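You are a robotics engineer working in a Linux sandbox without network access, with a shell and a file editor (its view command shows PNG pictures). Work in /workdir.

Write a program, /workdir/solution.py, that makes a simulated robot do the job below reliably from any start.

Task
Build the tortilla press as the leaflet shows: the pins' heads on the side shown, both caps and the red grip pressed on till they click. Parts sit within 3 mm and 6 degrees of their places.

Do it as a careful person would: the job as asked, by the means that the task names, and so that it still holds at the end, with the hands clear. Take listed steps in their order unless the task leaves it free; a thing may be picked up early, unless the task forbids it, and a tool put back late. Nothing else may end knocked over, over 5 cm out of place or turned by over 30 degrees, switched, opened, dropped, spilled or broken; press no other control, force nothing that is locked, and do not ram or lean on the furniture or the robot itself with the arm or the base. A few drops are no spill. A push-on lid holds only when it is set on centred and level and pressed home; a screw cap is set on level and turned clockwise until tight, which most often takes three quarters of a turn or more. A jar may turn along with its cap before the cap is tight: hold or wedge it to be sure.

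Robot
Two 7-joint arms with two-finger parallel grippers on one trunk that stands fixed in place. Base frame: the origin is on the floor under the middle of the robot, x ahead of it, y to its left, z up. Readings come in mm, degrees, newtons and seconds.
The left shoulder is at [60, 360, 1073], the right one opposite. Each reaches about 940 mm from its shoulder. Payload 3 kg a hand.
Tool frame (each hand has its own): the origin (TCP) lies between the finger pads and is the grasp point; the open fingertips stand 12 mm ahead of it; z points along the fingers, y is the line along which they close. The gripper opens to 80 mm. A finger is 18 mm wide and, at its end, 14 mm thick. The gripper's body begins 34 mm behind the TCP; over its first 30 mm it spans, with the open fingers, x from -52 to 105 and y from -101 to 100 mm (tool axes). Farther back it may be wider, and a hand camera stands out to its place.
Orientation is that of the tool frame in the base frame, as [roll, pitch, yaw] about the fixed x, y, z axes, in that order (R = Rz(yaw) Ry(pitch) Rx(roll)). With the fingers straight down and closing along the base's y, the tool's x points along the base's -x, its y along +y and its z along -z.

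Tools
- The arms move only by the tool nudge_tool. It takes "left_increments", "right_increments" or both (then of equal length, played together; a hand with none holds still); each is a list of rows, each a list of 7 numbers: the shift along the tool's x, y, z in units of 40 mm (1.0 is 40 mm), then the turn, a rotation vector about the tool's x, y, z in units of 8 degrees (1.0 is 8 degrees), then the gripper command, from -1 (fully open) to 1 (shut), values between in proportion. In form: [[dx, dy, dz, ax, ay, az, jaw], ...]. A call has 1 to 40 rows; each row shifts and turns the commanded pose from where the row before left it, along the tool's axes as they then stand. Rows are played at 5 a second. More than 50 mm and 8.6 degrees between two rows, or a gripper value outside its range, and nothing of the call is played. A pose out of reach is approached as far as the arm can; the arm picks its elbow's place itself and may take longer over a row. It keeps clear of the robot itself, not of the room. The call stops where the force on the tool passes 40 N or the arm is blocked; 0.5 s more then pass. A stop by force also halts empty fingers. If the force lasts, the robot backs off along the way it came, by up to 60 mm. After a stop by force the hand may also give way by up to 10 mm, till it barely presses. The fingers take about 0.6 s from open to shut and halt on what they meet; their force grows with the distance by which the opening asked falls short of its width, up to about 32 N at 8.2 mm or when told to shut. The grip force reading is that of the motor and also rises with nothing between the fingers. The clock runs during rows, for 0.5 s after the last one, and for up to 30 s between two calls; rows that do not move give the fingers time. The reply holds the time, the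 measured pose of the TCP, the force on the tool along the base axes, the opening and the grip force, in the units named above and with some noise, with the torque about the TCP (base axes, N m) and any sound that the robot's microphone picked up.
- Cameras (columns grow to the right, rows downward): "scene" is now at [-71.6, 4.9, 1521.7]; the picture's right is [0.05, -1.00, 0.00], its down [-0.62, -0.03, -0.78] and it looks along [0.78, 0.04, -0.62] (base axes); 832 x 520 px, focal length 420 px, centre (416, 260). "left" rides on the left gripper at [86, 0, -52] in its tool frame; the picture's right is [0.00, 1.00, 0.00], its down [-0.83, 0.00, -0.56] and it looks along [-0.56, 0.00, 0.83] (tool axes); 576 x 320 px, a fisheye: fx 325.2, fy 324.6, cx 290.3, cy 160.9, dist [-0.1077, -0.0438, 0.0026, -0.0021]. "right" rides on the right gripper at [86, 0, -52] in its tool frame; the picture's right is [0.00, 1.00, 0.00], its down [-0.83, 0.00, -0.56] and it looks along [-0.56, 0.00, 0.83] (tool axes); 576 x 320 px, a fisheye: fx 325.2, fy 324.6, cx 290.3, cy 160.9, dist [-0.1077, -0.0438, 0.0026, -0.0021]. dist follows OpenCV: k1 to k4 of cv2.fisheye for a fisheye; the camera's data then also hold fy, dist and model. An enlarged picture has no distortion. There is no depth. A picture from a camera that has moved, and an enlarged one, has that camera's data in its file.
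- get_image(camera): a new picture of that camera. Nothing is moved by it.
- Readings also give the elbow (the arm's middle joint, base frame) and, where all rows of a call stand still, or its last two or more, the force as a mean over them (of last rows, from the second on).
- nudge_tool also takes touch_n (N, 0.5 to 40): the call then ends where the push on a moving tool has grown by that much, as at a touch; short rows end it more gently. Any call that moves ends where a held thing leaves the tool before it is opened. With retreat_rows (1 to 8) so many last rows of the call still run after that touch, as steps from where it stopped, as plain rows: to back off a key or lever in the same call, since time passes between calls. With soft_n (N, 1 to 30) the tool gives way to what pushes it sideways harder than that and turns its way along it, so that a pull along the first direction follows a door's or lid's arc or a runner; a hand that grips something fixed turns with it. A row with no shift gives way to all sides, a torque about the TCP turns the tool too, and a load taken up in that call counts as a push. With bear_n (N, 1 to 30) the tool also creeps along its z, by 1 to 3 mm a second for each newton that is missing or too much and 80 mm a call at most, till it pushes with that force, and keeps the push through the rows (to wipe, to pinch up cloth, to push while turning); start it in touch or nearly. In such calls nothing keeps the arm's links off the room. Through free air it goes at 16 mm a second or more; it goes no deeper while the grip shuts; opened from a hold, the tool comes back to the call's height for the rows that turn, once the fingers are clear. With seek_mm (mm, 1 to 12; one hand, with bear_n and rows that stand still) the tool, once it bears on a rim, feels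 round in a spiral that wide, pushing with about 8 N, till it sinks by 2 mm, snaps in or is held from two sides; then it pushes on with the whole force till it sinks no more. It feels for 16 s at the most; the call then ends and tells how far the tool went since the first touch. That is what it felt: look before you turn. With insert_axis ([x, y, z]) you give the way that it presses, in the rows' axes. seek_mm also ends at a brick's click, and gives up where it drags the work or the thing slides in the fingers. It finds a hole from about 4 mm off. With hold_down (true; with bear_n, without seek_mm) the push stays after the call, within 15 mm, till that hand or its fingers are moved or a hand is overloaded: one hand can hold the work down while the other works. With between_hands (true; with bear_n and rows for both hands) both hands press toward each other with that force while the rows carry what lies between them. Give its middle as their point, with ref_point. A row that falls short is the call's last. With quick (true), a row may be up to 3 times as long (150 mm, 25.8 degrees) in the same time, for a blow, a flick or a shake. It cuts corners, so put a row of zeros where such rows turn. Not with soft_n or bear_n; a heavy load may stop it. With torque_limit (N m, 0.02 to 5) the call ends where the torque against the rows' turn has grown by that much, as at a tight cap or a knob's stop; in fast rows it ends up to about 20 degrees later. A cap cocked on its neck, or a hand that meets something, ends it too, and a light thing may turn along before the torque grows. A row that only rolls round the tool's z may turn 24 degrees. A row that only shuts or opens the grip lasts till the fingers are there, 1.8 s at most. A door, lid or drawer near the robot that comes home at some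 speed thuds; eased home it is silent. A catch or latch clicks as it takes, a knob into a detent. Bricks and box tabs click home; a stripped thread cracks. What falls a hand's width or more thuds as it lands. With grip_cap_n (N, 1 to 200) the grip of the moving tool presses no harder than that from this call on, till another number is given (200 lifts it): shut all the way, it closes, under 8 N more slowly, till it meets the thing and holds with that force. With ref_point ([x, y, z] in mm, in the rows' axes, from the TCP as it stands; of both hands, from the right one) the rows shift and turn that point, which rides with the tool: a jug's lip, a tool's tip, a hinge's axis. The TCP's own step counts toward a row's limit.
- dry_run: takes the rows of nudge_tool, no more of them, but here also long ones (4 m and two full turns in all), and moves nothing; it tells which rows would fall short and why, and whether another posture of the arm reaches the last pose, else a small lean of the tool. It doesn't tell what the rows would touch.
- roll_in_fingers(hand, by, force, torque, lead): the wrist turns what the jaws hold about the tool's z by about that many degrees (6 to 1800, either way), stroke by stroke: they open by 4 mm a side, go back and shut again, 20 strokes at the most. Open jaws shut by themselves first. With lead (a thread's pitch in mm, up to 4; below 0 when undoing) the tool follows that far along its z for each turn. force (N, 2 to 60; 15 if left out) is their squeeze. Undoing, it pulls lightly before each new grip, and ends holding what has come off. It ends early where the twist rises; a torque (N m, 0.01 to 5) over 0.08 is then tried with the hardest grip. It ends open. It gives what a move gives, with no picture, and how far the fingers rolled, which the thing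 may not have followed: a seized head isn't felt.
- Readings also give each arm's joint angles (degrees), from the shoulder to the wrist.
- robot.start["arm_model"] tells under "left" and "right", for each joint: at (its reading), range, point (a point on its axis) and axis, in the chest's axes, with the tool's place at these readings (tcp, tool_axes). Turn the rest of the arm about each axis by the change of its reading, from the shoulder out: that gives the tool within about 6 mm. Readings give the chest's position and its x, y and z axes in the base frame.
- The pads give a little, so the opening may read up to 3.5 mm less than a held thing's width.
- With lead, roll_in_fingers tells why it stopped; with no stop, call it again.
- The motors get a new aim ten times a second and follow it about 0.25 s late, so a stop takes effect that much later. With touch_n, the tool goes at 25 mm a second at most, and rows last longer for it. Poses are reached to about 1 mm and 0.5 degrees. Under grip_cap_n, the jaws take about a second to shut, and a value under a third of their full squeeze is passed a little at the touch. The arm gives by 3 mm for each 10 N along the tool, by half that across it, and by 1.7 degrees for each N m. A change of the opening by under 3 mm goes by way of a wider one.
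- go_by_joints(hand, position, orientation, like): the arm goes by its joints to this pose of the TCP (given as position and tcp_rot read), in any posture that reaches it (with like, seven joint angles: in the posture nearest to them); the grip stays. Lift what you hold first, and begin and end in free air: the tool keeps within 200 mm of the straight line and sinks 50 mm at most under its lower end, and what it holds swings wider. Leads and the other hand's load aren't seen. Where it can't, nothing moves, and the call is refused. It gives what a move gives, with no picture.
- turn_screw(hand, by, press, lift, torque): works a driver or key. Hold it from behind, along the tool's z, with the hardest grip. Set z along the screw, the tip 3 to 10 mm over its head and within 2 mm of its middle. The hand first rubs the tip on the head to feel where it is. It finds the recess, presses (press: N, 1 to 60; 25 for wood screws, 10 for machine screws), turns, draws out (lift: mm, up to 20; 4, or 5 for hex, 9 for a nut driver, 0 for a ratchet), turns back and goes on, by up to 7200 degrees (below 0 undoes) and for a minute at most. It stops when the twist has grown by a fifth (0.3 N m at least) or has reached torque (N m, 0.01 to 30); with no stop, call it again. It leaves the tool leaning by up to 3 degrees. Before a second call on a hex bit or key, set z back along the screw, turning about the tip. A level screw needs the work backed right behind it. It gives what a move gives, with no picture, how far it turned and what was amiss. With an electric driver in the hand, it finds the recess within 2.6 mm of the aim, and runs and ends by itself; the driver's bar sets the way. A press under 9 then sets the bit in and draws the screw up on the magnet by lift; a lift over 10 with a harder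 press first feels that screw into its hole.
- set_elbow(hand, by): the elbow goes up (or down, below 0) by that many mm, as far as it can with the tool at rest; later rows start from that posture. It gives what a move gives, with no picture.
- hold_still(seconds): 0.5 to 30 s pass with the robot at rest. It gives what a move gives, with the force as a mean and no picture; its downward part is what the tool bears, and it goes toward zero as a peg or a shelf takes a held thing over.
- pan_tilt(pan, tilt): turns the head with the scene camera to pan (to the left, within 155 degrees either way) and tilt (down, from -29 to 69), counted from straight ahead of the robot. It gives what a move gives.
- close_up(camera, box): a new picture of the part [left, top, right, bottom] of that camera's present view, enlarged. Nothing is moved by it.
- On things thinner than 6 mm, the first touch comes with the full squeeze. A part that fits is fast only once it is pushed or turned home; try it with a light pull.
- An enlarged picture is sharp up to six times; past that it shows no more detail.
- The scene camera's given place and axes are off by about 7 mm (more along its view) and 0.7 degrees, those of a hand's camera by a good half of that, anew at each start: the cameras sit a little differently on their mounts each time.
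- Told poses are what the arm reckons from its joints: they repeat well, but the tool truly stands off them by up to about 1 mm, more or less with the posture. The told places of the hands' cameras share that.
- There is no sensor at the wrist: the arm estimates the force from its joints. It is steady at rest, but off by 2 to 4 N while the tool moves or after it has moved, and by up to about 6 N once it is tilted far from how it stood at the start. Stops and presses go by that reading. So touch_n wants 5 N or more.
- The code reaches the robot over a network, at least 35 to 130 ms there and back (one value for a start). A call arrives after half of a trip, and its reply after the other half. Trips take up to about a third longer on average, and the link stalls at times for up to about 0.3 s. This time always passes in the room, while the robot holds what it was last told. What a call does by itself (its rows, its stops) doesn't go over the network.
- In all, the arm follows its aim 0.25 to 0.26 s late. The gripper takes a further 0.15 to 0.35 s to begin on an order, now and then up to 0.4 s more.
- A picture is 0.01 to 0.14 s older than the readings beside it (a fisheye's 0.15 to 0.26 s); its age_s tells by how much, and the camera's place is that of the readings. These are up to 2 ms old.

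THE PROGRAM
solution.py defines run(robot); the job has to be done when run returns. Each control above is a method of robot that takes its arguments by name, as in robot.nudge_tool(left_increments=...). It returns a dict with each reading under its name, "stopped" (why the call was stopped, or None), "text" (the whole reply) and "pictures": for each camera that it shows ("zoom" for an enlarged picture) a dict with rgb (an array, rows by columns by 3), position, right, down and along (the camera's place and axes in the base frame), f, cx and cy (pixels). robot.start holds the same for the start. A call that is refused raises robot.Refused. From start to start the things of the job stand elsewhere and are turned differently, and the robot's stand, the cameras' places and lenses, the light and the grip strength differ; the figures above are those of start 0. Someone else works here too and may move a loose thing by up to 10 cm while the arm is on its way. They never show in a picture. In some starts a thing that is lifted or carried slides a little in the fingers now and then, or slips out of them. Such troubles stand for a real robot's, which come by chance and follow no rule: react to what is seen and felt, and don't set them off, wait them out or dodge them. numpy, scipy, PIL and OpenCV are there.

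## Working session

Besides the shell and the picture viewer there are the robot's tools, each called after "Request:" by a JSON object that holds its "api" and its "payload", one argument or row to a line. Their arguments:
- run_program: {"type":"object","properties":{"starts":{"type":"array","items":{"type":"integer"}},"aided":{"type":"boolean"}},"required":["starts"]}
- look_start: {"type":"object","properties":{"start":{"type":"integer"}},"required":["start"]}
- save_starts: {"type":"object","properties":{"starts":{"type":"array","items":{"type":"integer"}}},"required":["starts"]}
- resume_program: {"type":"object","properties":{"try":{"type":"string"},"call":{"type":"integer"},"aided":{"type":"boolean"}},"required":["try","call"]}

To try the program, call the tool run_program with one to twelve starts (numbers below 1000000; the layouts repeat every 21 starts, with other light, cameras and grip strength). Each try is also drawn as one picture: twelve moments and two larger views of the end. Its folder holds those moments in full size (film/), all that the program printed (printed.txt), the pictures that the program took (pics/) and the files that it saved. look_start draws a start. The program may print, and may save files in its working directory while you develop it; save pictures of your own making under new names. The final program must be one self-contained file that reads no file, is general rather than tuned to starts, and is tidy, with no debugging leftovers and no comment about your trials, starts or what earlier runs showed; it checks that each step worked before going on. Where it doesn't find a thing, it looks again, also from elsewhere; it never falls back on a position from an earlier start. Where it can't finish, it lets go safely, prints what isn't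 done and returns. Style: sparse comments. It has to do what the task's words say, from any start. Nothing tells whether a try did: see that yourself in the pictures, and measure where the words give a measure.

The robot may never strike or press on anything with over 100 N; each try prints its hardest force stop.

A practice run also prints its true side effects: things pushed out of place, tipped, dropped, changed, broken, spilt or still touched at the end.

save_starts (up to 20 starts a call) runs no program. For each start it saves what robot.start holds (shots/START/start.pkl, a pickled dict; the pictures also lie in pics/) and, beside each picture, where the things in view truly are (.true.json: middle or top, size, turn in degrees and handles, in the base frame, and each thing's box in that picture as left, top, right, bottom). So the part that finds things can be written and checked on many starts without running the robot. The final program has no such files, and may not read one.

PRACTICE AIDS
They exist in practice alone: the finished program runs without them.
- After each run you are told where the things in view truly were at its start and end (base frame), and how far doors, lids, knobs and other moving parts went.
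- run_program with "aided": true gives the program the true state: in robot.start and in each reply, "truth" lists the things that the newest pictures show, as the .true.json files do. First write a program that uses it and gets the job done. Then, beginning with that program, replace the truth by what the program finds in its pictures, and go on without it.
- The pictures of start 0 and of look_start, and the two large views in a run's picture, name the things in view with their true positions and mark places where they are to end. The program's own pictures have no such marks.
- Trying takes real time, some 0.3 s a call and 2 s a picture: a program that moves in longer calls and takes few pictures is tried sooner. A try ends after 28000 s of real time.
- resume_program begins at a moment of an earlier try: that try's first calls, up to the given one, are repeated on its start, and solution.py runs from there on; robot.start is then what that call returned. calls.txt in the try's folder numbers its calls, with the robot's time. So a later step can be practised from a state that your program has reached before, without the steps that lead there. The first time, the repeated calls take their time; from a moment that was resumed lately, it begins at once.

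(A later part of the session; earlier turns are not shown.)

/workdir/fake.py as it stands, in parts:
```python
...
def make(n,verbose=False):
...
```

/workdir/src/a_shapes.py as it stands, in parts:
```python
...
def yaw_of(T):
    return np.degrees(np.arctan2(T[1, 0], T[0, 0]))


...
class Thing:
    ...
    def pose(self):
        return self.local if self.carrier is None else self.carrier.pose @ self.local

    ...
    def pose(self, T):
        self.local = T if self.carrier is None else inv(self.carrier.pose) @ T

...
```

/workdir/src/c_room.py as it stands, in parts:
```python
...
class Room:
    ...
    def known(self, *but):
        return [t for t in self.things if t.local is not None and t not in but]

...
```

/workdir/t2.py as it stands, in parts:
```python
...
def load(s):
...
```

```bash
cd /workdir && grep -n "def slides" -A32 src_v2/e_plan.py; grep -n "def slide_base" -A36 src_v2/f_job.py; grep -n "def bring_base_near" -A95 src_v2/f_job.py; cat dev.py; cat hook.py; cat fake.py; cat build.py lg.sh
```

```text
220:    def slides(self, yaw, wanted_y):
221-        """Free ways to slide the base to the front of the counter at a yaw, the best first."""
222-        room, start = self.room, self.room.base.pose
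223-        (x, y), now = start[:2, 3], yaw_of(start)
224-        margin = min(9, self.slide_gap([start]) - 2)
225-
226-        def line(*stops):
227-            return [level(*(a[:2] + (b[:2] - a[:2]) * s), start[2, 3], a[2] + (b[2] - a[2]) * s)
228-                    for a, b in zip(np.array(stops), np.array(stops)[1:])
229-                    for s in np.linspace(0, 1, int(max(norm(b[:2] - a[:2]) / 9, abs(b[2] - a[2]) / 3.5)) + 2)[1:]]
230-
231-        short = wrap(yaw - now)
232-        for end_y in sorted(wanted_y + spread(130, 10), key=lambda v: abs(v - wanted_y - 1)):
233-            end = room.front + 132, end_y
234-            if self.slide_gap([level(*end, start[2, 3], yaw)]) < 12:
235-                continue
236-            if abs(short) < 25:
237-                routes = [[(*end, now + short)], [(end[0], y, now + short), (*end, now + short)],
238-                          [(x, end_y, now + short), (*end, now + short)]]
239-            else:
240-                hubs = [(room.front + dx, end_y + dy) for dy in (0, 20, 40, -20, 70) for dx in (118, 100)]
241-                routes = [[(hub[0], via, now), (*hub, now), (*hub, now + by), (*end, now + by)] for hub in hubs
242-                          for via in (hub[1], y) for by in (short, short - 360 * np.sign(short))]
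243-            for route in routes:
244-                path = line((x, y, now), *route)
245-                if self.slide_gap(path[::2]) > margin:
246-                    yield path
247-
248-    def drag(self, arms, path):
249-        """The hand and the hold on a pair of posts that take the base farthest along a path, with the hand's poses."""
250-        base, best = self.room.base, (None, None, [])
251-        riders = [base] + [t for t in self.room.things if t.carrier is base]
252-        arms = sorted(arms, key=lambda a: norm(a.hubs[0] - path[len(path) // 2][:3, 3]))
202:    def slide_base(self, yaw, wanted_y):
203-        """Drags the base by a pair of its posts to the front of the counter."""
204-        body, base = self.body, self.base
205-        for _ in range(5):
206-            paths = list(itertools.islice(self.plan.slides(yaw, wanted_y), 3))
207-            if paths and np.all(np.array(apart(paths[0][-1], base.pose)) < (14, 6)):
208-                return
209-            drags = [(self.plan.drag(body.arms, path), len(path)) for path in paths]
210-            if not any(path for (_, _, path), _ in drags):
211-                raise Setback('there is no way to slide the base')
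212-            (arm, hold, path), _ = max(drags, key=lambda d: len(d[0][2]) / d[1])
213-            self.park(body.other(arm))
214-            arm.asked = 80
215-            self.travel(arm, backed(base.pose @ hold, 75))
216-            self.inspect(arm, base, 10)
217-            body.trim(arm, backed(base.pose @ hold, 50), 1)
218-            if body.feel(arm, base.pose @ hold, 8):
219-                raise Setback('the fingers met something on their way to the base')
220-            body.shut(arm)
221-            if arm.opening < 26:
222-                raise Setback('the fingers did not close on the base')
223-            stopped = body.play({arm: [T @ hold for T in path]}, 2)
224-            T = arm.pose @ inv(hold)
225-            base.pose = level(*T[:2, 3], base.pose[2, 3], yaw_of(T))
226-            self.let_go(arm)
227-            if stopped:
228-                raise Setback('the base met something')
229-            self.locate_base(25, arm=arm)
230-
231-
232-# ---------------------------------------------------------------- the job
233-
234-class Builder(Worker):
235-    def __init__(self, robot):
236-        super().__init__(robot)
237-        self.fitted = {}
238-
import os, pickle, time, traceback, re
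np.set_printoptions(precision=1, suppress=True, linewidth=200)
DEV = dict(n=0, job=None, fits=[], truth={}, depth=0, t=0)
def say(*a): print(f"[{DEV['n']} {DEV['t']:.0f}s]", *a, flush=True)
def pp(T): return f"{T[:3,3]} r{turn_of(T)}"
_call = Body.call
def call(self, name, **k):
    DEV['n'] += 1
    before = [(a.joints, a.pose) for a in self.arms]
    r = _call(self, name, **k)
    DEV['reply'] = r
    if name == 'nudge_tool': DEV.setdefault('moves', []).append((DEV['n'], before, k, [(a.joints, a.pose) for a in self.arms], r['stopped']))
    DEV['t'] = r.get('t', DEV['t'])
    if r.get('truth'):
        DEV['truth'] = r['truth']
    extra = [l for l in r['text'].split('\n') if not re.match(r'(t|left_|right_|chest|head pan|stops so|left joints|right joints)', l) or re.match('th', l)]
    if name == 'nudge_tool':
        arms = [a for a in self.arms if a.side + '_increments' in k]
        o = {x: v for x, v in k.items() if 'increments' not in x}
        extra = [e for e in extra if not e.startswith('stopped in')]
        if (o and 'grip_cap_n' not in o) or extra or r['stopped'] or DEV.get('loud') or any(norm(a.force) > 8 for a in arms):
            say('  nudge', len(k[arms[0].side + '_increments']), o or '', *[f"{a.side[0]} {a.pose[:3,3]} F{a.force} w{a.opening:.1f}" for a in arms], (r['stopped'] or '')[:70], *extra)
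    elif name not in ('close_up', 'get_image'): say('  ', name, *extra)
    return r
Body.call = call
_init = Shot.__init__
def init(self, *a, **k):
    _init(self, *a, **k); self.n = DEV['n']
Shot.__init__ = init
_fit = fit
def name_of(shape): return next((k for k, v in SHAPES.items() if v is shape), 'fingers')
def overlay(shot, shape, T, cover):
    im = shot.rgb.copy(); p, n, w = shot.edges(shape, T, cover, 500)
    if len(p):
        for q, a in zip(shot.project(apply(T, p)), w): cv2.circle(im, tuple(np.round(q * 8).astype(int)), 6, (0, 255, 0) if a == 1 else (0, 160, 255), -1, cv2.LINE_AA, 3)
    return im
def fit(shots, shape, T, sigmas, reach, axes=np.eye(3), prior=None, pivot=None, cover=lambda T: ()):
    U, s = _fit(shots, shape, T, sigmas, reach, axes, prior, pivot, cover)
    if shots[0].size[0] < 1000:
        DEV['fits'].append(dict(shots=[dict(n=h.n, f=h.f, centre=h.centre, pose=h.pose, grey=h.grey, screen=[('hand' if a is HAND else 'knuckle' if a is KNUCKLE else name_of(a), a.lo, b) for a, b in h.screen]) for h in shots],
                                kind=name_of(shape), T=T, U=U, support=s, sigmas=sigmas, reach=reach, axes=axes, prior=prior, pivot=pivot, cover=[(name_of(a), b) for a, b in cover(U)]))
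        if traceback.extract_stack()[-2].name != 'settle':
            say('  fit', traceback.extract_stack()[-2].name, name_of(shape), [h.n for h in shots], f'{s:.2f}', 'moved', (U - T)[:3, 3] @ axes, turn_of(U @ inv(T)) @ axes)
    return U, s
def truth_of(thing):
    c = apply(thing.pose, thing.shape.centre)
    L = [t for t in DEV['truth'] if t['name'].split()[-1] == thing.kind]
    if not L: return ''
    t = min(L, key=lambda t: norm(np.array(t['centre']) - c)); return f"err {c - t['centre']} yaw {wrap(yaw_of(thing.pose) - t['yaw'], 90):.0f} tilt {t['tilt']}"
_match = Room.match
def match(self, shot, thing, *a, **k):
    T, m = _match(self, shot, thing, *a, **k)
    if shot.size[0] < 1000: say('  match', thing.kind, f'{m:.2f}', (T - a[0])[:3, 3], turn_of(T @ inv(a[0])))
    return T, m
Room.match = match
def traced(cls, name, after=None):
    f = getattr(cls, name)
    def g(self, *a, **k):
        say(name, *[getattr(x, 'side', getattr(x, 'kind', x)) for x in a if isinstance(x, (Arm, Thing, str, int, float))])
        r = f(self, *a, **k)
        if after: after(self, r, *a)
        return r
    setattr(cls, name, g)
def things(self, *a):
    say('   top', round(self.room.top, 1), 'front', self.room.front, 'right', self.room.right)
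    for t in self.room.things: say('   ', t.kind, 'LOST' if t.local is None else f'{t.pose[:3,3]} {yaw_of(t.pose):.0f} {truth_of(t)}')
traced(Worker, 'first_look', things); traced(Worker, 'overview', things)
traced(Worker, 'inspect', lambda s, r, arm, t, *a: say('   ->', t.pose[:3, 3], f'{yaw_of(t.pose):.1f}', truth_of(t)))
traced(Worker, 'pick', lambda s, r, arm, t, *a: say('   holds', t.kind, f'w {arm.opening}', t.local[:3, 3], 'joints', arm.joints))
traced(Builder, 'sight', lambda s, r, arm, seat: say('   in base', pp(inv(SEATS[seat][0]) @ inv(s.base.pose) @ arm.load.pose), truth_of(arm.load), '| base', truth_of(s.base)))
traced(Builder, 'measure', lambda s, r, shot, t, seat: say('   error', seat, r, *s.error(t, seat), truth_of(t), '| base', truth_of(s.base)))
for n in ('put_down', 'slide_base', 'locate_base', 'let_go', 'free_hands', 'look_about'): traced(Worker, n)
for n in ('slide_in', 'back_pin', 'straighten', 'review', 'butt_lever'): traced(Builder, n)
_press = Builder.press
def press(self, *a):
    say('press'); DEV['loud'] = 0; r = _press(self, *a); DEV['loud'] = 0; return r
Builder.press = press
_follow = Body.follow
def follow(self, arm, path):
    try: return _follow(self, arm, path)
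    finally:
        q = arm.posture(path[-1])
        g = DEV['job'].plan.link_gap(arm, arm.joints) if DEV['job'].room.right else 99
        if q is None or norm(arm.elbow(q) - arm.elbow(arm.joints)) > 110 or g < 15: say('   DRIFT', arm.side, arm.joints, 'planned', q, f'gap {g:.0f}')
Body.follow = follow
_sb = Setback.__init__
def sb(self, *a):
    _sb(self, *a); say('SETBACK', *a); DEV.setdefault('sb', []).append((DEV['n'], *a))
Setback.__init__ = sb
def snapshot(J):
    R = J.room; idx = lambda t: None if t is None else R.things.index(t)
    return dict(n=DEV['n'], start=DEV['start'], room=(R.top, R.front, R.right), scene=J.body.scene, scene_error=J.body.scene_error,
                things=[(t.local, getattr(t.carrier, 'side', 'base') if t.carrier else None) for t in R.things],
                arms=[(a.mount, a.asked, idx(a.load), a.width) for a in J.body.arms], fitted={k: idx(t) for k, t in J.fitted.items()})
def restore(J, S):
    R = J.room; R.top, R.front, R.right = S['room']; J.body.scene, J.body.scene_error = S['scene'], S['scene_error']
    for t, (l, c) in zip(R.things, S['things']): t.local, t.carrier = l, c and getattr(J, c)
    for a, (m, k, l, w) in zip(J.body.arms, S['arms']): a.mount, a.asked, a.load, a.width = m, k, None if l is None else R.things[l], w
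    J.fitted = {k: R.things[i] for k, i in S['fitted'].items()}
_step = Builder.step
def step(self, seat):
    if seat == DEV.get('until'): raise KeyboardInterrupt
    say('STEP', seat, f'cpu {time.process_time():.0f}')
    pickle.dump(snapshot(self), open(f"ck_{seat.replace(' ', '_')}_{DEV['n']}.pkl", 'wb'))
    return _step(self, seat)
Builder.step = step
def run(robot):
    cfg = open('/workdir/dev.cfg').read().split('\n') if os.path.exists('/workdir/dev.cfg') else ['', '']
    DEV['until'] = cfg[1]
    if cfg[0] and 'arm_model' not in robot.start or cfg[0] and robot.start.get('t', 1) > 0:
        S = pickle.load(open(cfg[0], 'rb')); robot.start = S['start']; DEV['n'] = S['n']
        J = Builder(robot); restore(J, S); J.ready = True; J.body.call('hold_still', seconds=0.5)
    else: J = Builder(robot)
    DEV['start'] = robot.start; DEV['job'] = J
    if os.path.exists('/workdir/hook.py'): exec(open('/workdir/hook.py').read(), globals())
    try: J.build()
    except KeyboardInterrupt: say('until')
    except Exception: print(traceback.format_exc()[-500:])
    pickle.dump(DEV['fits'], open('fits.pkl', 'wb')); pickle.dump((robot.start['arm_model'], DEV.get('moves')), open('moves.pkl', 'wb')); print(('.' * 99 + '\n') * 15); say('END', len(J.fitted), DEV.get('sb', []), f'cpu {time.process_time():.0f}')
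def build(self):
    body, base = self.body, self.base
    def truth():
        t = next(t for t in DEV['truth'] if t['name'] == 'press base'); return t['centre'], t['yaw']
    def take(arm, point, heading):
        hold = frame(point, pointing(heading))
        self.park(body.other(arm)); arm.asked = 80
        self.travel(arm, backed(base.pose @ hold, 75)); self.inspect(arm, base, 10)
        body.trim(arm, backed(base.pose @ hold, 50), 1); body.feel(arm, base.pose @ hold, 8); body.shut(arm)
        return hold
    def move(arm, hold, name, fn, n, pitch=2):
        T0 = arm.pose; say(name)
        for i in range(1, n + 1):
            st = body.play({arm: arm.leg(arm.pose, fn(T0, i), 5, pitch)})
            r = DEV['reply']; body.shoot(arm, cube(base.pose[:3, 3], 60)); c, yaw = truth(); B = level(c[0], c[1], 915, yaw)
            rel = inv(B) @ arm.pose @ inv(hold)
            say('  base', c[:2], yaw, 'hand in base', (inv(B) @ arm.pose - hold)[:3, 3], 'lag', f'{wrap(yaw_of(rel), 90):.0f}', 'F', arm.force, 'M', np.array(r[arm.side + '_moment']) * 10, arm.opening, st and st[:70])
        T = arm.pose @ inv(hold); base.pose = level(*T[:2, 3], base.pose[2, 3], yaw_of(T))
    arm = self.right
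    hold = take(arm, (105.2, 0, 82), 0)
    move(arm, hold, 'pull', lambda T, i: shifted(T, -X * 62), 1)
    move(arm, hold, 'side', lambda T, i: shifted(T, Y * 26 * i), 2)
    c = base.pose[:3, 3]
    move(arm, hold, 'spin', lambda T, i: turned(T, -Z * 15 * i, c), 6)
    self.let_go(arm); self.locate_base(25)
    hold = take(arm, (-109.2, 0, 64), 180)
    c = base.pose[:3, 3]
    move(arm, hold, 'lift', lambda T, i: shifted(T, Z * 4), 1)
    move(arm, hold, 'spin', lambda T, i: turned(T, -Z * 16 * i, c), 6)
    move(arm, hold, 'lower', lambda T, i: shifted(T, -Z * 4), 1)
    self.let_go(arm); self.locate_base(25)
    hold = take(arm, (-109.2, 0, 64), 180)
    move(arm, hold, 'pull over', lambda T, i: shifted(T, -X * 40), 1)
    self.let_go(arm)
    goal = frame(base.pose[:3, 3] + [0, -150, 40], pointing(-90, 30)); body.shoot(arm, cube(base.pose[:3, 3], 60))
    self.locate_base(25)
    hold = take(arm, (-109.2, 0, 64), 180)
    move(arm, hold, 'push back', lambda T, i: shifted(T, X * 6 * i), 5)
    self.let_go(arm)
Builder.build = build
import sys,pickle,time,traceback,json,glob
import t2
src=''.join(open(f).read() for f in sorted(glob.glob('/workdir/src/[a-h]_*.py')))
exec(compile(src,'sol','exec'))
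class Fake:
    class Refused(Exception): pass
    def __init__(s,n):
        s.start=pickle.load(open(f'shots/{n}/start.pkl','rb')); s.r={k:v for k,v in s.start.items() if k not in('pictures',)}; s.rows=0; s.calls=0; s.log=[]
        s.T={h:frame(s.r[h+'_position'],Rotation.from_euler('xyz',s.r[h+'_tcp_rot'],degrees=True).as_matrix()) for h in('left','right')}; s.stop={'left':0,'right':0}
    def nudge_tool(s,**k):
        s.calls+=1
        for h in('left','right'):
            for r in k.get(h+'_increments',[]):
                assert norm(r[:3])*40<=50 and norm(r[3:6])*8<=8.6,r
                s.T[h]=s.T[h]@frame(np.array(r[:3])*40,rot(np.array(r[3:6])*8)); s.rows+=1
                s.r[h+'_gripper_width']=max(40*(1-r[6]),s.stop[h])
                if r[6]<1: s.stop[h]=0
                a=getattr(s.job,h); q=s.r[h+'_joint angles']=a.track(np.array(s.r[h+'_joint angles']),[s.T[h]])[0]
                if s.job.room.right: s.worst=np.minimum(s.worst,[s.job.plan.link_gap(a,q),a.spare(q),q[3]])
            s.r[h+'_position']=s.T[h][:3,3]; s.r[h+'_tcp_rot']=Rotation.from_matrix(s.T[h][:3,:3]).as_euler('xyz',degrees=True)
        s.r['text']=''; return s.r
    worst=[999]*3; swings=0
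    def go_by_joints(s,hand,like,**k): s.r[hand+'_joint angles']=np.array(like); s.swings+=1; return s.r
def make(n,verbose=False):
    L,tr=t2.load(n); f=Fake(n); J=Builder(f); f.job=J; R=J.room
    try: R.front,R.right,lp,rp=pickle.load(open(f'cache/{n}.pkl','rb'))
    except Exception:
        sh=t2.pano(L); Q=t2.Room(); Q.find_counter(sh); Q.find(sh,Q.leaflet,10); Q.find(sh,Q.base,10); seen=Q.base.pose; Q.base.pose=tr['base'][0]; sh.pose=sh.pose@Q.register(sh,seen); Q.leaflet.local=None; Q.find_counter(sh); Q.survey(sh)
        R.front,R.right,lp,rp=Q.front,Q.right,Q.leaflet.pose,Q.rest.pose; pickle.dump((R.front,R.right,lp,rp),open(f'cache/{n}.pkl','wb'))
    tr['leaflet']=[lp]; a,b=tr['pin']; tr['rest']=[frame((a[:3,3]+b[:3,3])/2-Z*14.7,a[:3,:3])]
    for t in R.things: t.local=tr[t.kind].pop()
    ev=f.log
    def first(a):
        J.ready=True; J.body.play({arm: arm.leg(arm.pose, PARKING[arm.sign], 36) for arm in J.body.arms}, 1)
    J.first_look=first; J.inspect=lambda *a,**k:None; J.sight=lambda *a:None; J.refit=lambda *a,**k:True; J.look_in_hand=lambda *a:True; J.body.shoot=lambda *a:None; J.butt_lever=lambda a:None
    g0=J.plan.grasp
    def grasp(arm,thing,usable):
        g=g0(arm,thing,usable)
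        if g: J.last=g,thing
        return g
    J.plan.grasp=grasp
    d0=J.plan.drag
    def drag(*a):
        J.last=None; return d0(*a)
    J.plan.drag=drag
    sh0=J.body.shut
    def desc(T):
        z=T[:3,2]; x=T[:3,0]; y=T[:3,1]
        return 'h%.0f t%.0f l%.0f'%(np.degrees(np.arctan2(y[0],-y[1]))+0,np.degrees(np.arcsin(-x[2]/max(np.hypot(x[2],z[2]),1e-9))),np.degrees(np.arcsin(y[2])))
    def shut(arm):
        if J.last and norm(J.last[0].tool[:3,3]-arm.pose[:3,3])<3:
            f.stop[arm.side]=J.last[0].width; ev.append(f'{arm.side[0]}:{J.last[1].kind}{J.last[0].width}@{arm.pose[0,3]-R.front:.0f},{arm.pose[1,3]:.0f},{arm.pose[2,3]-915:.0f} {desc(arm.pose)}')
        else: f.stop[arm.side]=66; ev.append(f'{arm.side[0]}:hold {desc(arm.pose)}')
        sh0(arm)
    J.body.shut=shut
    def press(arm,seat,helper=None): J.slide_in(arm,seat,0,-5)
    J.press=press
    lg=J.let_go
    def let_go(arm,*a,**k):
        ev.append('->'+desc(arm.pose) if arm.load else '-> base %.0f,%.0f,%.0f'%(R.base.pose[0,3]-R.front,R.base.pose[1,3],yaw_of(R.base.pose))); lg(arm,*a,**k)
    J.let_go=let_go
    def measure(shot,thing,seat):
        thing.local=frame(SEATS[seat][0][:3,3],thing.local[:3,:3]); return True
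    J.measure=measure
    J.overview=lambda:None
    return J,f
if __name__=='__main__':
    import os; os.makedirs('cache',exist_ok=True)
    v='-v' in sys.argv
    for n in map(int,[a for a in sys.argv[1:] if a!='-v'] or range(20)):
        J,f=make(n); t0=time.time(); res='ok'
        try:
            J.first_look(0)
            for s in SEATS: J.step(s)
            J.review()
        except Setback as e: res=f'FAIL {e} at {traceback.extract_tb(e.__traceback__)[-2].name}'
        print(n,res,list(J.fitted)[-1:],'rows',f.rows,'calls',f.calls,'cpu %.0f'%(time.time()-t0),'front',J.room.front,'gap/spare/j4',np.round(f.worst),'swings',f.swings,flush=True)
        if v or res!='ok': print('   ',' | '.join(f.log))
import glob,sys
s=''.join(open(f).read() for f in sorted(glob.glob('/workdir/src/[a-h]_*.py')))
for extra in sys.argv[1:]: s+='\n\n'+open(extra).read()
open('/workdir/solution.py','w').write(s)
compile(s,'solution.py','exec')
#!/bin/bash
# usage: lg.sh run from to [width]
awk -v a=$2 -v b=$3 '{ if (match($0,/^\[[0-9]+/)) n=substr($0,2,RLENGTH-1)+0; if (n>=a && n<=b) print }' runs/$1*/printed.txt | grep -v "^Setback\|^\.\.\.\." | sed -e 's/(right hand)//; s/(left hand)//; s/the force on the tool changed by as much as was asked.*/TOUCH/; s/the force on the tool changed by as mu/TOUCH/; s/  */ /g; s/{.touch_n.: \([0-9]*\)}/t\1/' | cut -c1-${4:-170}
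```

View /workdir/start0/pics/000_scene.png

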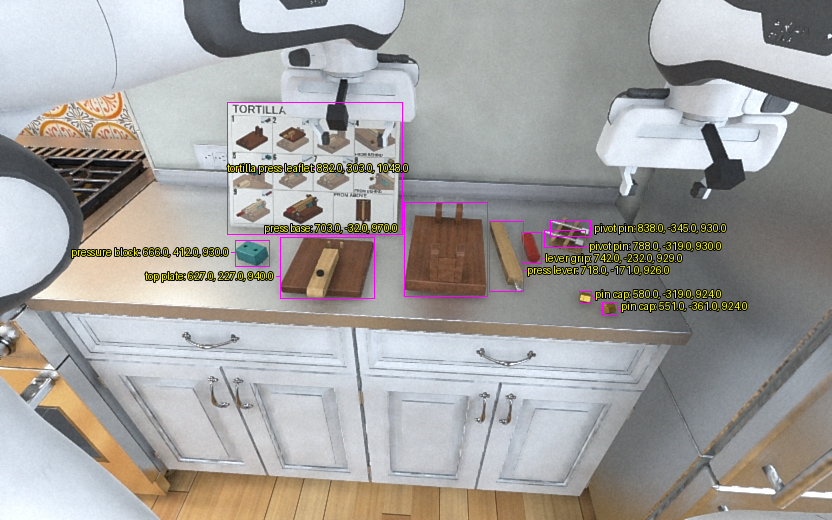

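```bash
cd /workdir && sed -n 375,500p src_v2/f_job.py; cat w1.py; ./lg.sh 018 0 400 200 | tail -50
```

```text
    def leave(self, arm, seat):
        """Lets go of a part and looks whether it is in its seat, if need be also from higher up."""
        thing, clicks = arm.load, self.body.clicks
        self.let_go(arm, self.base, 130 if thing.shape.radius > 100 else 70)
        left_at = thing.local
        for look in range(2):
            if look:
                self.locate_base(arm=arm)
            pose, corners = thing.pose, thing.shape.corners
            shot = self.body.shoot(arm, apply(pose, corners * 1.2 + np.sign(corners) * 25))
            self.refit(shot, self.base, BASE_PLAY)
            thing.pose = pose
            if self.measure(shot, thing, seat) and self.body.clicks == clicks:
                if not thing.shape.period:
                    upright = turned(thing.local, swing(thing.local[:3, 2], np.sign(thing.local[2, 2]) * Z))
                    thing.local = shifted(upright, Z * (SEATS[seat][0] - upright)[2, 3])
                self.fitted[seat] = thing
                return
            thing.local = left_at
        thing.attach(None)
        raise Setback(f'the {seat} is not in its place')

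    def bring_base_round(self, first):
        """The low posts are to face the robot, with room for the hand beside the lever."""
        room, (x, y), yaw = self.room, self.base.pose[:2, 3], yaw_of(self.base.pose)
        if first or abs(x - room.front - 132) > 30 or abs(yaw) > 12 or not -140 < y < 320:
            beside = [t.pose[1, 3] + 192 for t in room.known() if t.kind in ('lever', 'grip') and t.carrier is None]
            self.slide_base(0, min(max([0, *beside]), 175))

    def fit_plate(self):
        plate, now = self.room.plate, yaw_of(self.base.pose)
        if plate.local is not None and not self.plan.grasp(
                self.left, plate, lambda g: self.plan.seating(self.left, plate, g.held, g.width, 'plate') is not None):
            self.slide_base(now - wrap(now, 180), self.base.pose[1, 3])
        self.fit_loose([self.left, self.right], 'plate')

    def fit_loose(self, arms, seat):
        arm = self.fetch(arms, seat)
        self.slide_in(arm, seat, *((-2.5, -7) if arm.load.kind == 'pin' else (1.5, -2.5)))
        if seat in UNDER:
            self.straighten(arm, seat)
        self.leave(arm, seat)

    def back_pin(self, seat):
        """Pushes a pin home with the shut fingers of the right hand and keeps them there."""
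        body, right, pin = self.body, self.right, self.fitted[seat]
        out = Y * (12 + max(0, -self.error(pin, seat)[0][1]))
        head = apply(SEATS[seat][0], X * -48.5)
        holds = [frame(head - R @ (-8, 0, 11), R) for R in (pointing(-90, 30, lean) for lean in (15, 25, 5))]
        hold = next((h for h in holds if self.plan.fits(right, self.base.pose @ shifted(h, -out), [0])), None)
        if hold is None:
            raise Setback('the head of the pin is out of reach')
        right.asked = 80
        self.travel(right, backed(self.base.pose @ shifted(hold, -out), 60))
        shot = body.shoot(right, apply(self.base.pose @ hold, grid(*[[-70, 70]] * 3)))
        self.refit(shot, self.base, (2, 2, 0.6, 0.1, 0.1, 0.5))
        body.set_jaws(right, 0)
        before = self.base.pose @ shifted(hold, -out)
        body.trim(right, backed(before, 25))
        if body.feel(right, before, 8, 2):
            raise Setback('the fingers met something on their way to the pin')
        body.feel(right, self.base.pose @ shifted(hold, Y), 6, 0.7)
        if (inv(self.base.pose) @ right.pose - hold)[1, 3] < -7:
            raise Setback('the pin does not go home')
        pin.local = shifted(pin.local, -Y * self.error(pin, seat)[0][1])

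    def fit_cap(self, seat):
        left, right = self.left, self.right
        cap, across = self.fetch([left], seat).load, self.base.pose[:3, 1]
        self.travel(left, shifted(self.plan.seating(left, cap, cap.local, left.width, seat), across * 50))
        self.back_pin(seat.replace('cap', 'pin'))
        self.press(left, seat, right)
        self.body.go(right, backed(shifted(right.pose, -across * 8), 40), 6)
        self.park(right)
        self.leave(left, seat)

    def fit_grip(self):
        self.fetch([self.right], 'grip')
        self.press(self.right, 'grip')
        self.straighten(self.right, 'grip')
        self.leave(self.right, 'grip')

    def step(self, seat):
        if seat == 'plate':
            return self.fit_plate()
        self.bring_base_round(seat == 'low pin')
        if seat == 'grip':
            return self.fit_grip()
        if seat.endswith('cap'):
            return self.fit_cap(seat)
        arms = {'block': [self.left, self.right], 'lever': [self.right, self.left]}.get(seat, [self.right])
        self.fit_loose(arms, seat)

    def review(self):
        """Looks over the press; a loose part that has left its seat counts as not fitted."""
        shot, errors = self.locate_base(25), {}
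        for seat, thing in list(self.fitted.items()):
            believed = thing.local
            if self.measure(shot, thing, seat):
                offset, angle = self.error(thing, seat)
                errors[seat] = norm(offset), angle
            if seat not in errors or thing.kind != 'pin':
                thing.local = believed
        last = next(reversed(self.fitted), 'grip')
        if last not in errors and not last.endswith(('cap', 'grip')):
            self.fitted.pop(last).attach(None)
        return errors

    def build(self):
        setbacks = in_a_row = 0
        while len(self.fitted) < len(SEATS) and setbacks < 16 and in_a_row < 6:
            try:
                if not self.ready:
                    self.first_look(setbacks)
                elif in_a_row:
                    self.free_hands()
                    self.overview()
                    self.review()
                self.step(next(seat for seat in SEATS if seat not in self.fitted))
                in_a_row = 0
            except Setback as setback:
                print(f'Setback: {setback}.')
                setbacks, in_a_row = setbacks + 1, in_a_row + 1
        self.finish()

import sys; sys.argv=['x']
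from fake import *
np.set_printoptions(precision=0,suppress=True,linewidth=200)
for n in (0,2,6,8,9,11,14):
    J,f=make(n); R=J.room; R.plate.carrier=R.base; R.plate.local=SEATS['plate'][0]; y0=R.base.pose[1,3]
    out=[]
    for dx in (130,140,146,152):
        g=[(J.plan.slide_gap([level(R.front+dx,y0+dy,915,a) for a in range(0,180,6)]),dy) for dy in range(-10,120,5)]
        out.append((dx,*np.round(max(g)).tolist()))
    print(n,'base',R.base.pose[:2,3]-[R.front,0],'leaflet',R.leaflet.pose[:2,3]-[R.front,y0+210],'lever',R.lever.pose[:2,3]-[R.front,y0],round(yaw_of(R.lever.pose)),out)
[55 108s] base [656.0, 29.0] 142.0 hand in base [ 0.9 0.4 -0.2] lag -9 F [ 0.8 5. -0.1] M [-1.6 -4.1 10.5] 69.5 None
[57 111s] base [665.0, 28.0] 131.0 hand in base [ 3.4 -0.1 0. ] lag -13 F [ 1.5 3.3 -2.5] M [-2.1 6.8 11.9] 71.0 None
[59 114s] base [674.0, 24.0] 120.0 hand in base [ 5.3 -0. 0.4] lag -17 F [ 1.2 5.5 -0.4] M [-4.7 2.2 11.7] 71.8 None
[61 116s] base [682.0, 16.0] 110.0 hand in base [ 7.6 -2.2 0.6] lag -22 F [ 0.7 4.5 -1.7] M [-2.1 5.4 9.6] 72.5 None
[61 116s] let_go right
[63 120s] DRIFT right [ 65.1 53.6 -52.3 54. 39.9 87.1 118.7] planned None gap 323
[63 120s] locate_base 25
[64 124s] DRIFT right [ 86.4 -56.8 -38.7 120.3 -33.1 106.8 52.2] planned [ 14. -35.7 0. 123.2 0. 92.5 14. ] gap 17
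[65 127s] go_by_joints
[66 132s] inspect left base 25 0.7
[67 132s] match base 0.56 [34.9 -4.8 0.5] [-0. 0. 21.]
[69 132s] -> [678.8 14.9 915.5] 109.0 err [-3. -1.2 1.7] yaw -1 tilt 0
[71 141s] inspect right base 10
[72 141s] match base 0.76 [ 2.5 2.4 -0.1] [ 0. -0.2 1.2]
[73 141s] -> [681.4 17.2 915.9] 110.3 err [-0.4 0.9 2.1] yaw 0 tilt 0
[75 146s] nudge 13 t8 r [719.4 -85.6 979.7] F[-0.2 0.4 -1.2] w80.0 
[77 150s] lift
[78 151s] nudge 1 r [719.4 -85.7 979.8] F[ 2.1 1.8 -10.1] w66.0 
[79 151s] base [682.0, 16.0] 110.0 hand in base [ 0.8 -0.4 0.8] lag 0 F [ 2.1 1.8 -10.1] M [-2.7 2.9 -0.4] 66.0 None
[79 151s] spin
[81 154s] base [670.0, 17.0] 100.0 hand in base [-0.6 0.2 2.4] lag -3 F [-0.4 0.7 -1.2] M [-0.4 6.1 11. ] 67.0 None
[83 157s] base [665.0, 19.0] 88.0 hand in base [0. 0.9 3.4] lag -9 F [ 2.1 1.2 -2.7] M [-2.5 1.6 12.7] 69.5 None
[85 160s] base [658.0, 25.0] 76.0 hand in base [1.4 0.4 1.9] lag -14 F [ 6. -2.3 0.6] M [ 2.1 4.7 11.6] 71.5 None
[87 162s] base [649.0, 32.0] 64.0 hand in base [ 6.4 -2.1 0.9] lag -18 F [ 1.6 -4.2 2.1] M [-0.5 -1.7 8.4] 71.5 None
[89 166s] base [636.0, 42.0] 53.0 hand in base [15.4 -8.5 0.9] lag -22 F [ 1.1 -7. 2.1] M [ 1.3 1.1 11.7] 58.2 None
[91 168s] base [643.0, 56.0] 37.0 hand in base [16.7 -9.6 1. ] lag -22 F [-2.6 -2. 1.9] M [-6.3 0.7 10.5] 58.5 None
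[91 168s] lower
[92 169s] nudge 1 r [574.9 -7.4 980. ] F[-3.3 -4.4 7.9] w58.2 
[93 169s] base [643.0, 56.0] 37.0 hand in base [16.7 -9.6 1. ] lag -22 F [-3.3 -4.4 7.9] M [-0.2 2.1 12. ] 58.2 None
[93 169s] let_go right
[95 174s] locate_base 25
[97 182s] inspect left base 25 0.7
[98 182s] match base 0.47 [-29.7 29. 0.1] [ 0. 0. 17.]
[98 182s] SETBACK the base is not where it was
J.build()
 ~~~~~~~^^
 File "<string>", line 31, in build
 File "solution.py", line 1867, in g
 r = f(self, *a, **k)
 File "solution.py", line 1375, in locate_base
 return self.inspect(arm, self.base, reach, slack)
 ~~~~~~~~~~~~^^^^^^^^^^^^^^^^^^^^^^^^^^^^^^
 File "solution.py", line 1867, in g
 r = f(self, *a, **k)
 File "solution.py", line 1359, in inspect
 raise Setback(f'the {thing.kind} is not where it was')
<run_path>.Setback: the base is not where it was


[98 182s] END 1 [(98, 'the base is not where it was')] cpu 2
```

```bash
cd /workdir && ./lg.sh 018 36 56 200; python3 w1.py; python3 - <<'E'
import pickle
for n in range(4):
    s=pickle.load(open(f'/workdir/shots/{n}/start.pkl','rb'))
    print([k for k in s]); print(s['text'][:1500] if n==0 else '')
    break
E
```

```text
[36 82s] inspect right base 10
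[37 82s] match base 0.82 [-0.4 -0.6 -0.1] [ 0. 0.3 -0.3]
[39 82s] -> [703. -32.3 915. ] 178.2 err [ 0.2 -0.2 1.2] yaw 0 tilt 0
[41 87s] nudge 13 t8 r [597.9 -29. 996.9] F[1.2 0.3 0.5] w80.0 
[43 91s] pull
[44 95s] nudge 15 r [538.9 -31.3 997.5] F[12. -1.2 -1.3] w66.0 
[45 95s] base [647.0, -35.0] 178.0 hand in base [3. 0.1 0.5] lag 0 F [12. -1.2 -1.3] M [3.4 3.3 3.3] 66.0 None
[45 95s] side
[46 97s] nudge 8 r [536. -9.8 997.3] F[ -2.1 -13.4 1.3] w66.5 
[47 97s] base [644.0, -21.0] 174.0 hand in base [3.4 0.2 0.3] lag 2 F [ -2.1 -13.4 1.3] M [ 3.3 1.8 -9.6] 66.5 None
[48 100s] nudge 9 r [537.6 21.7 996.9] F[ -3.1 -11.7 1.6] w68.2 
[49 100s] base [647.0, 5.0] 171.0 hand in base [ 5.5 0.6 -0.1] lag 7 F [ -3.1 -11.7 1.6] M [ -1. -1.5 -13.2] 68.2 None
[49 100s] spin
[51 102s] base [645.0, 21.0] 164.0 hand in base [ 3. -0.3 -0.4] lag 2 F [ 0.7 -6.4 -1.9] M [0.9 0.7 0.1] 66.5 None
[53 105s] base [650.0, 30.0] 154.0 hand in base [ 3. 0.9 -0.7] lag -4 F [ 1.6 4. -2.1] M [-7.6 6.2 11.2] 67.5 None
[55 108s] base [656.0, 29.0] 142.0 hand in base [ 0.9 0.4 -0.2] lag -9 F [ 0.8 5. -0.1] M [-1.6 -4.1 10.5] 69.5 None
0 base [201. -32.] leaflet [290. 127.] lever [ 216. -139.] 6 [(130, 29.0, 50.0), (140, 22.0, 45.0), (146, 18.0, 40.0), (152, 14.0, 40.0)]
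2 base [223.  70.] leaflet [286. 131.] lever [ 225. -141.] 0 [(130, 25.0, 55.0), (140, 18.0, 45.0), (146, 16.0, 45.0), (152, 14.0, 40.0)]
6 base [254. -76.] leaflet [287. 127.] lever [ 213. -134.] 0 [(130, 25.0, 60.0), (140, 18.0, 55.0), (146, 14.0, 50.0), (152, 12.0, 45.0)]
8 base [216.  23.] leaflet [275. 156.] lever [ 209. -133.] 0 [(130, 28.0, 65.0), (140, 22.0, 60.0), (146, 21.0, 55.0), (152, 16.0, 50.0)]
9 base [273.  39.] leaflet [285. 118.] lever [ 228. -144.] -5 [(130, 19.0, 55.0), (140, 14.0, 50.0), (146, 10.0, 45.0), (152, 8.0, 40.0)]
11 base [192.  74.] leaflet [290. 153.] lever [ 203. -134.] 0 [(130, 29.0, 65.0), (140, 23.0, 60.0), (146, 21.0, 55.0), (152, 18.0, 55.0)]
14 base [267.  21.] leaflet [286. 147.] lever [ 289. -156.] -1 [(130, 29.0, 55.0), (140, 26.0, 45.0), (146, 23.0, 40.0), (152, 20.0, 40.0)]
['stopped', 'text', 't', 'left_position', 'left_tcp_rot', 'left_contact_force', 'left_moment', 'left_gripper_width', 'left_grip_force', 'left_joint angles', 'left_elbow', 'right_position', 'right_tcp_rot', 'right_contact_force', 'right_moment', 'right_gripper_width', 'right_grip_force', 'right_joint angles', 'right_elbow', 'chest position', 'chest axes', 'head pan, tilt', 'pictures', 'arm_model']
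t: 0.0
left_position: [571.7, 138.1, 1253.3]
left_tcp_rot: [179.9, 0.0, -180.0]
left_contact_force: [0.0, 0.0, 0.0]
left_moment: [0.0, 0.0, 0.0]
left_gripper_width: 80.0
left_grip_force: 0.1
left_joint angles: [18.7, 0.2, 4.8, 91.4, -0.1, 88.4, 23.5]
left_elbow: [137.1, 327.0, 1389.0]
right_position: [447.4, -304.8, 1252.7]
right_tcp_rot: [-180.0, 0.0, 180.0]
right_contact_force: [0.0, 0.0, 0.0]
right_moment: [0.0, 0.0, 0.0]
right_gripper_width: 80.0
right_grip_force: 0.0
right_joint angles: [1.4, -29.4, 4.9, 121.0, 2.4, 88.4, 5.7]
right_elbow: [-24.0, -355.0, 1389.1]
chest position: [-0.1, 0.1, 1073.0]
chest axes: [[1.0, 0.0, 0.0], [0.0, 1.0, 0.0], [0.0, 0.0, 1.0]]
head pan, tilt: [3.1, 38.4]
```

```bash
cd /workdir && cat dev.cfg; ls runs; ls runs/018*/ ; head -5 runs/018*/calls.txt; python3 - <<'E'
import sys; sys.argv=['x']
from fake import *
for n in range(20):
    J,f=make(n); R=J.room; y0=R.base.pose[1,3]
    beside=[t.pose[1,3]+192 for t in R.known() if t.kind in ('lever','grip')]
    print(n, 'front',R.front,'x',round(R.base.pose[0,3]-R.front),'y',round(y0),'yaw',round(yaw_of(R.base.pose)),'wanted',round(min(max([0,*beside]),175)), 'beside', round(max(beside)))
E
```

```text
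/workdir/runs/016_start0/ck_low_pin_33.pkl

002_start1
003_start0
003_start1
004_start0
004_start1
005_start0
006_start0
007_start0
008_start1
009_start0
009_start1
009_start2
009_start3
009_start4
009_start5
009_start6
009_start7
009_start8
009_start9
010_start10
010_start11
010_start12
010_start13
010_start14
010_start15
010_start16
010_start17
010_start18
010_start19
011_start10
012_start10
013_start10
014_start10
015_start10
016_start0
016_start12
016_start13
017_start0
018_start0
calls.txt
film
film.png
fits.pkl
moves.pkl
pics
printed.txt
solution.py
1 3.4 s nudge_tool
2 4.5 s pan_tilt
3 4.6 s close_up
4 4.8 s close_up
5 5.0 s get_image
0 front 502.0 x 201 y -32 yaw 178 wanted 21 beside 21
1 front 498.0 x 248 y -76 yaw 4 wanted 0 beside -13
2 front 502.0 x 223 y 70 yaw 173 wanted 121 beside 121
3 front 504.0 x 293 y 83 yaw 2 wanted 130 beside 130
4 front 548.0 x 281 y 72 yaw -3 wanted 116 beside 116
5 front 500.0 x 252 y 78 yaw 1 wanted 140 beside 140
6 front 496.0 x 254 y -76 yaw 172 wanted 0 beside -18
7 front 502.0 x 294 y 15 yaw -1 wanted 68 beside 68
8 front 550.0 x 216 y 23 yaw 171 wanted 82 beside 82
9 front 508.0 x 273 y 39 yaw -175 wanted 87 beside 87
10 front 504.0 x 256 y 12 yaw -1 wanted 59 beside 59
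11 front 506.0 x 192 y 74 yaw 170 wanted 132 beside 132
12 front 500.0 x 256 y 135 yaw -7 wanted 175 beside 176
13 front 602.0 x 220 y -22 yaw -6 wanted 20 beside 20
14 front 508.0 x 267 y 21 yaw 178 wanted 69 beside 69
15 front 502.0 x 253 y 22 yaw 5 wanted 65 beside 65
16 front 508.0 x 333 y -30 yaw 2 wanted 23 beside 23
17 front 496.0 x 315 y 135 yaw -2 wanted 166 beside 166
18 front 502.0 x 306 y -21 yaw -6 wanted 26 beside 26
19 front 502.0 x 266 y 24 yaw 3 wanted 75 beside 75
```

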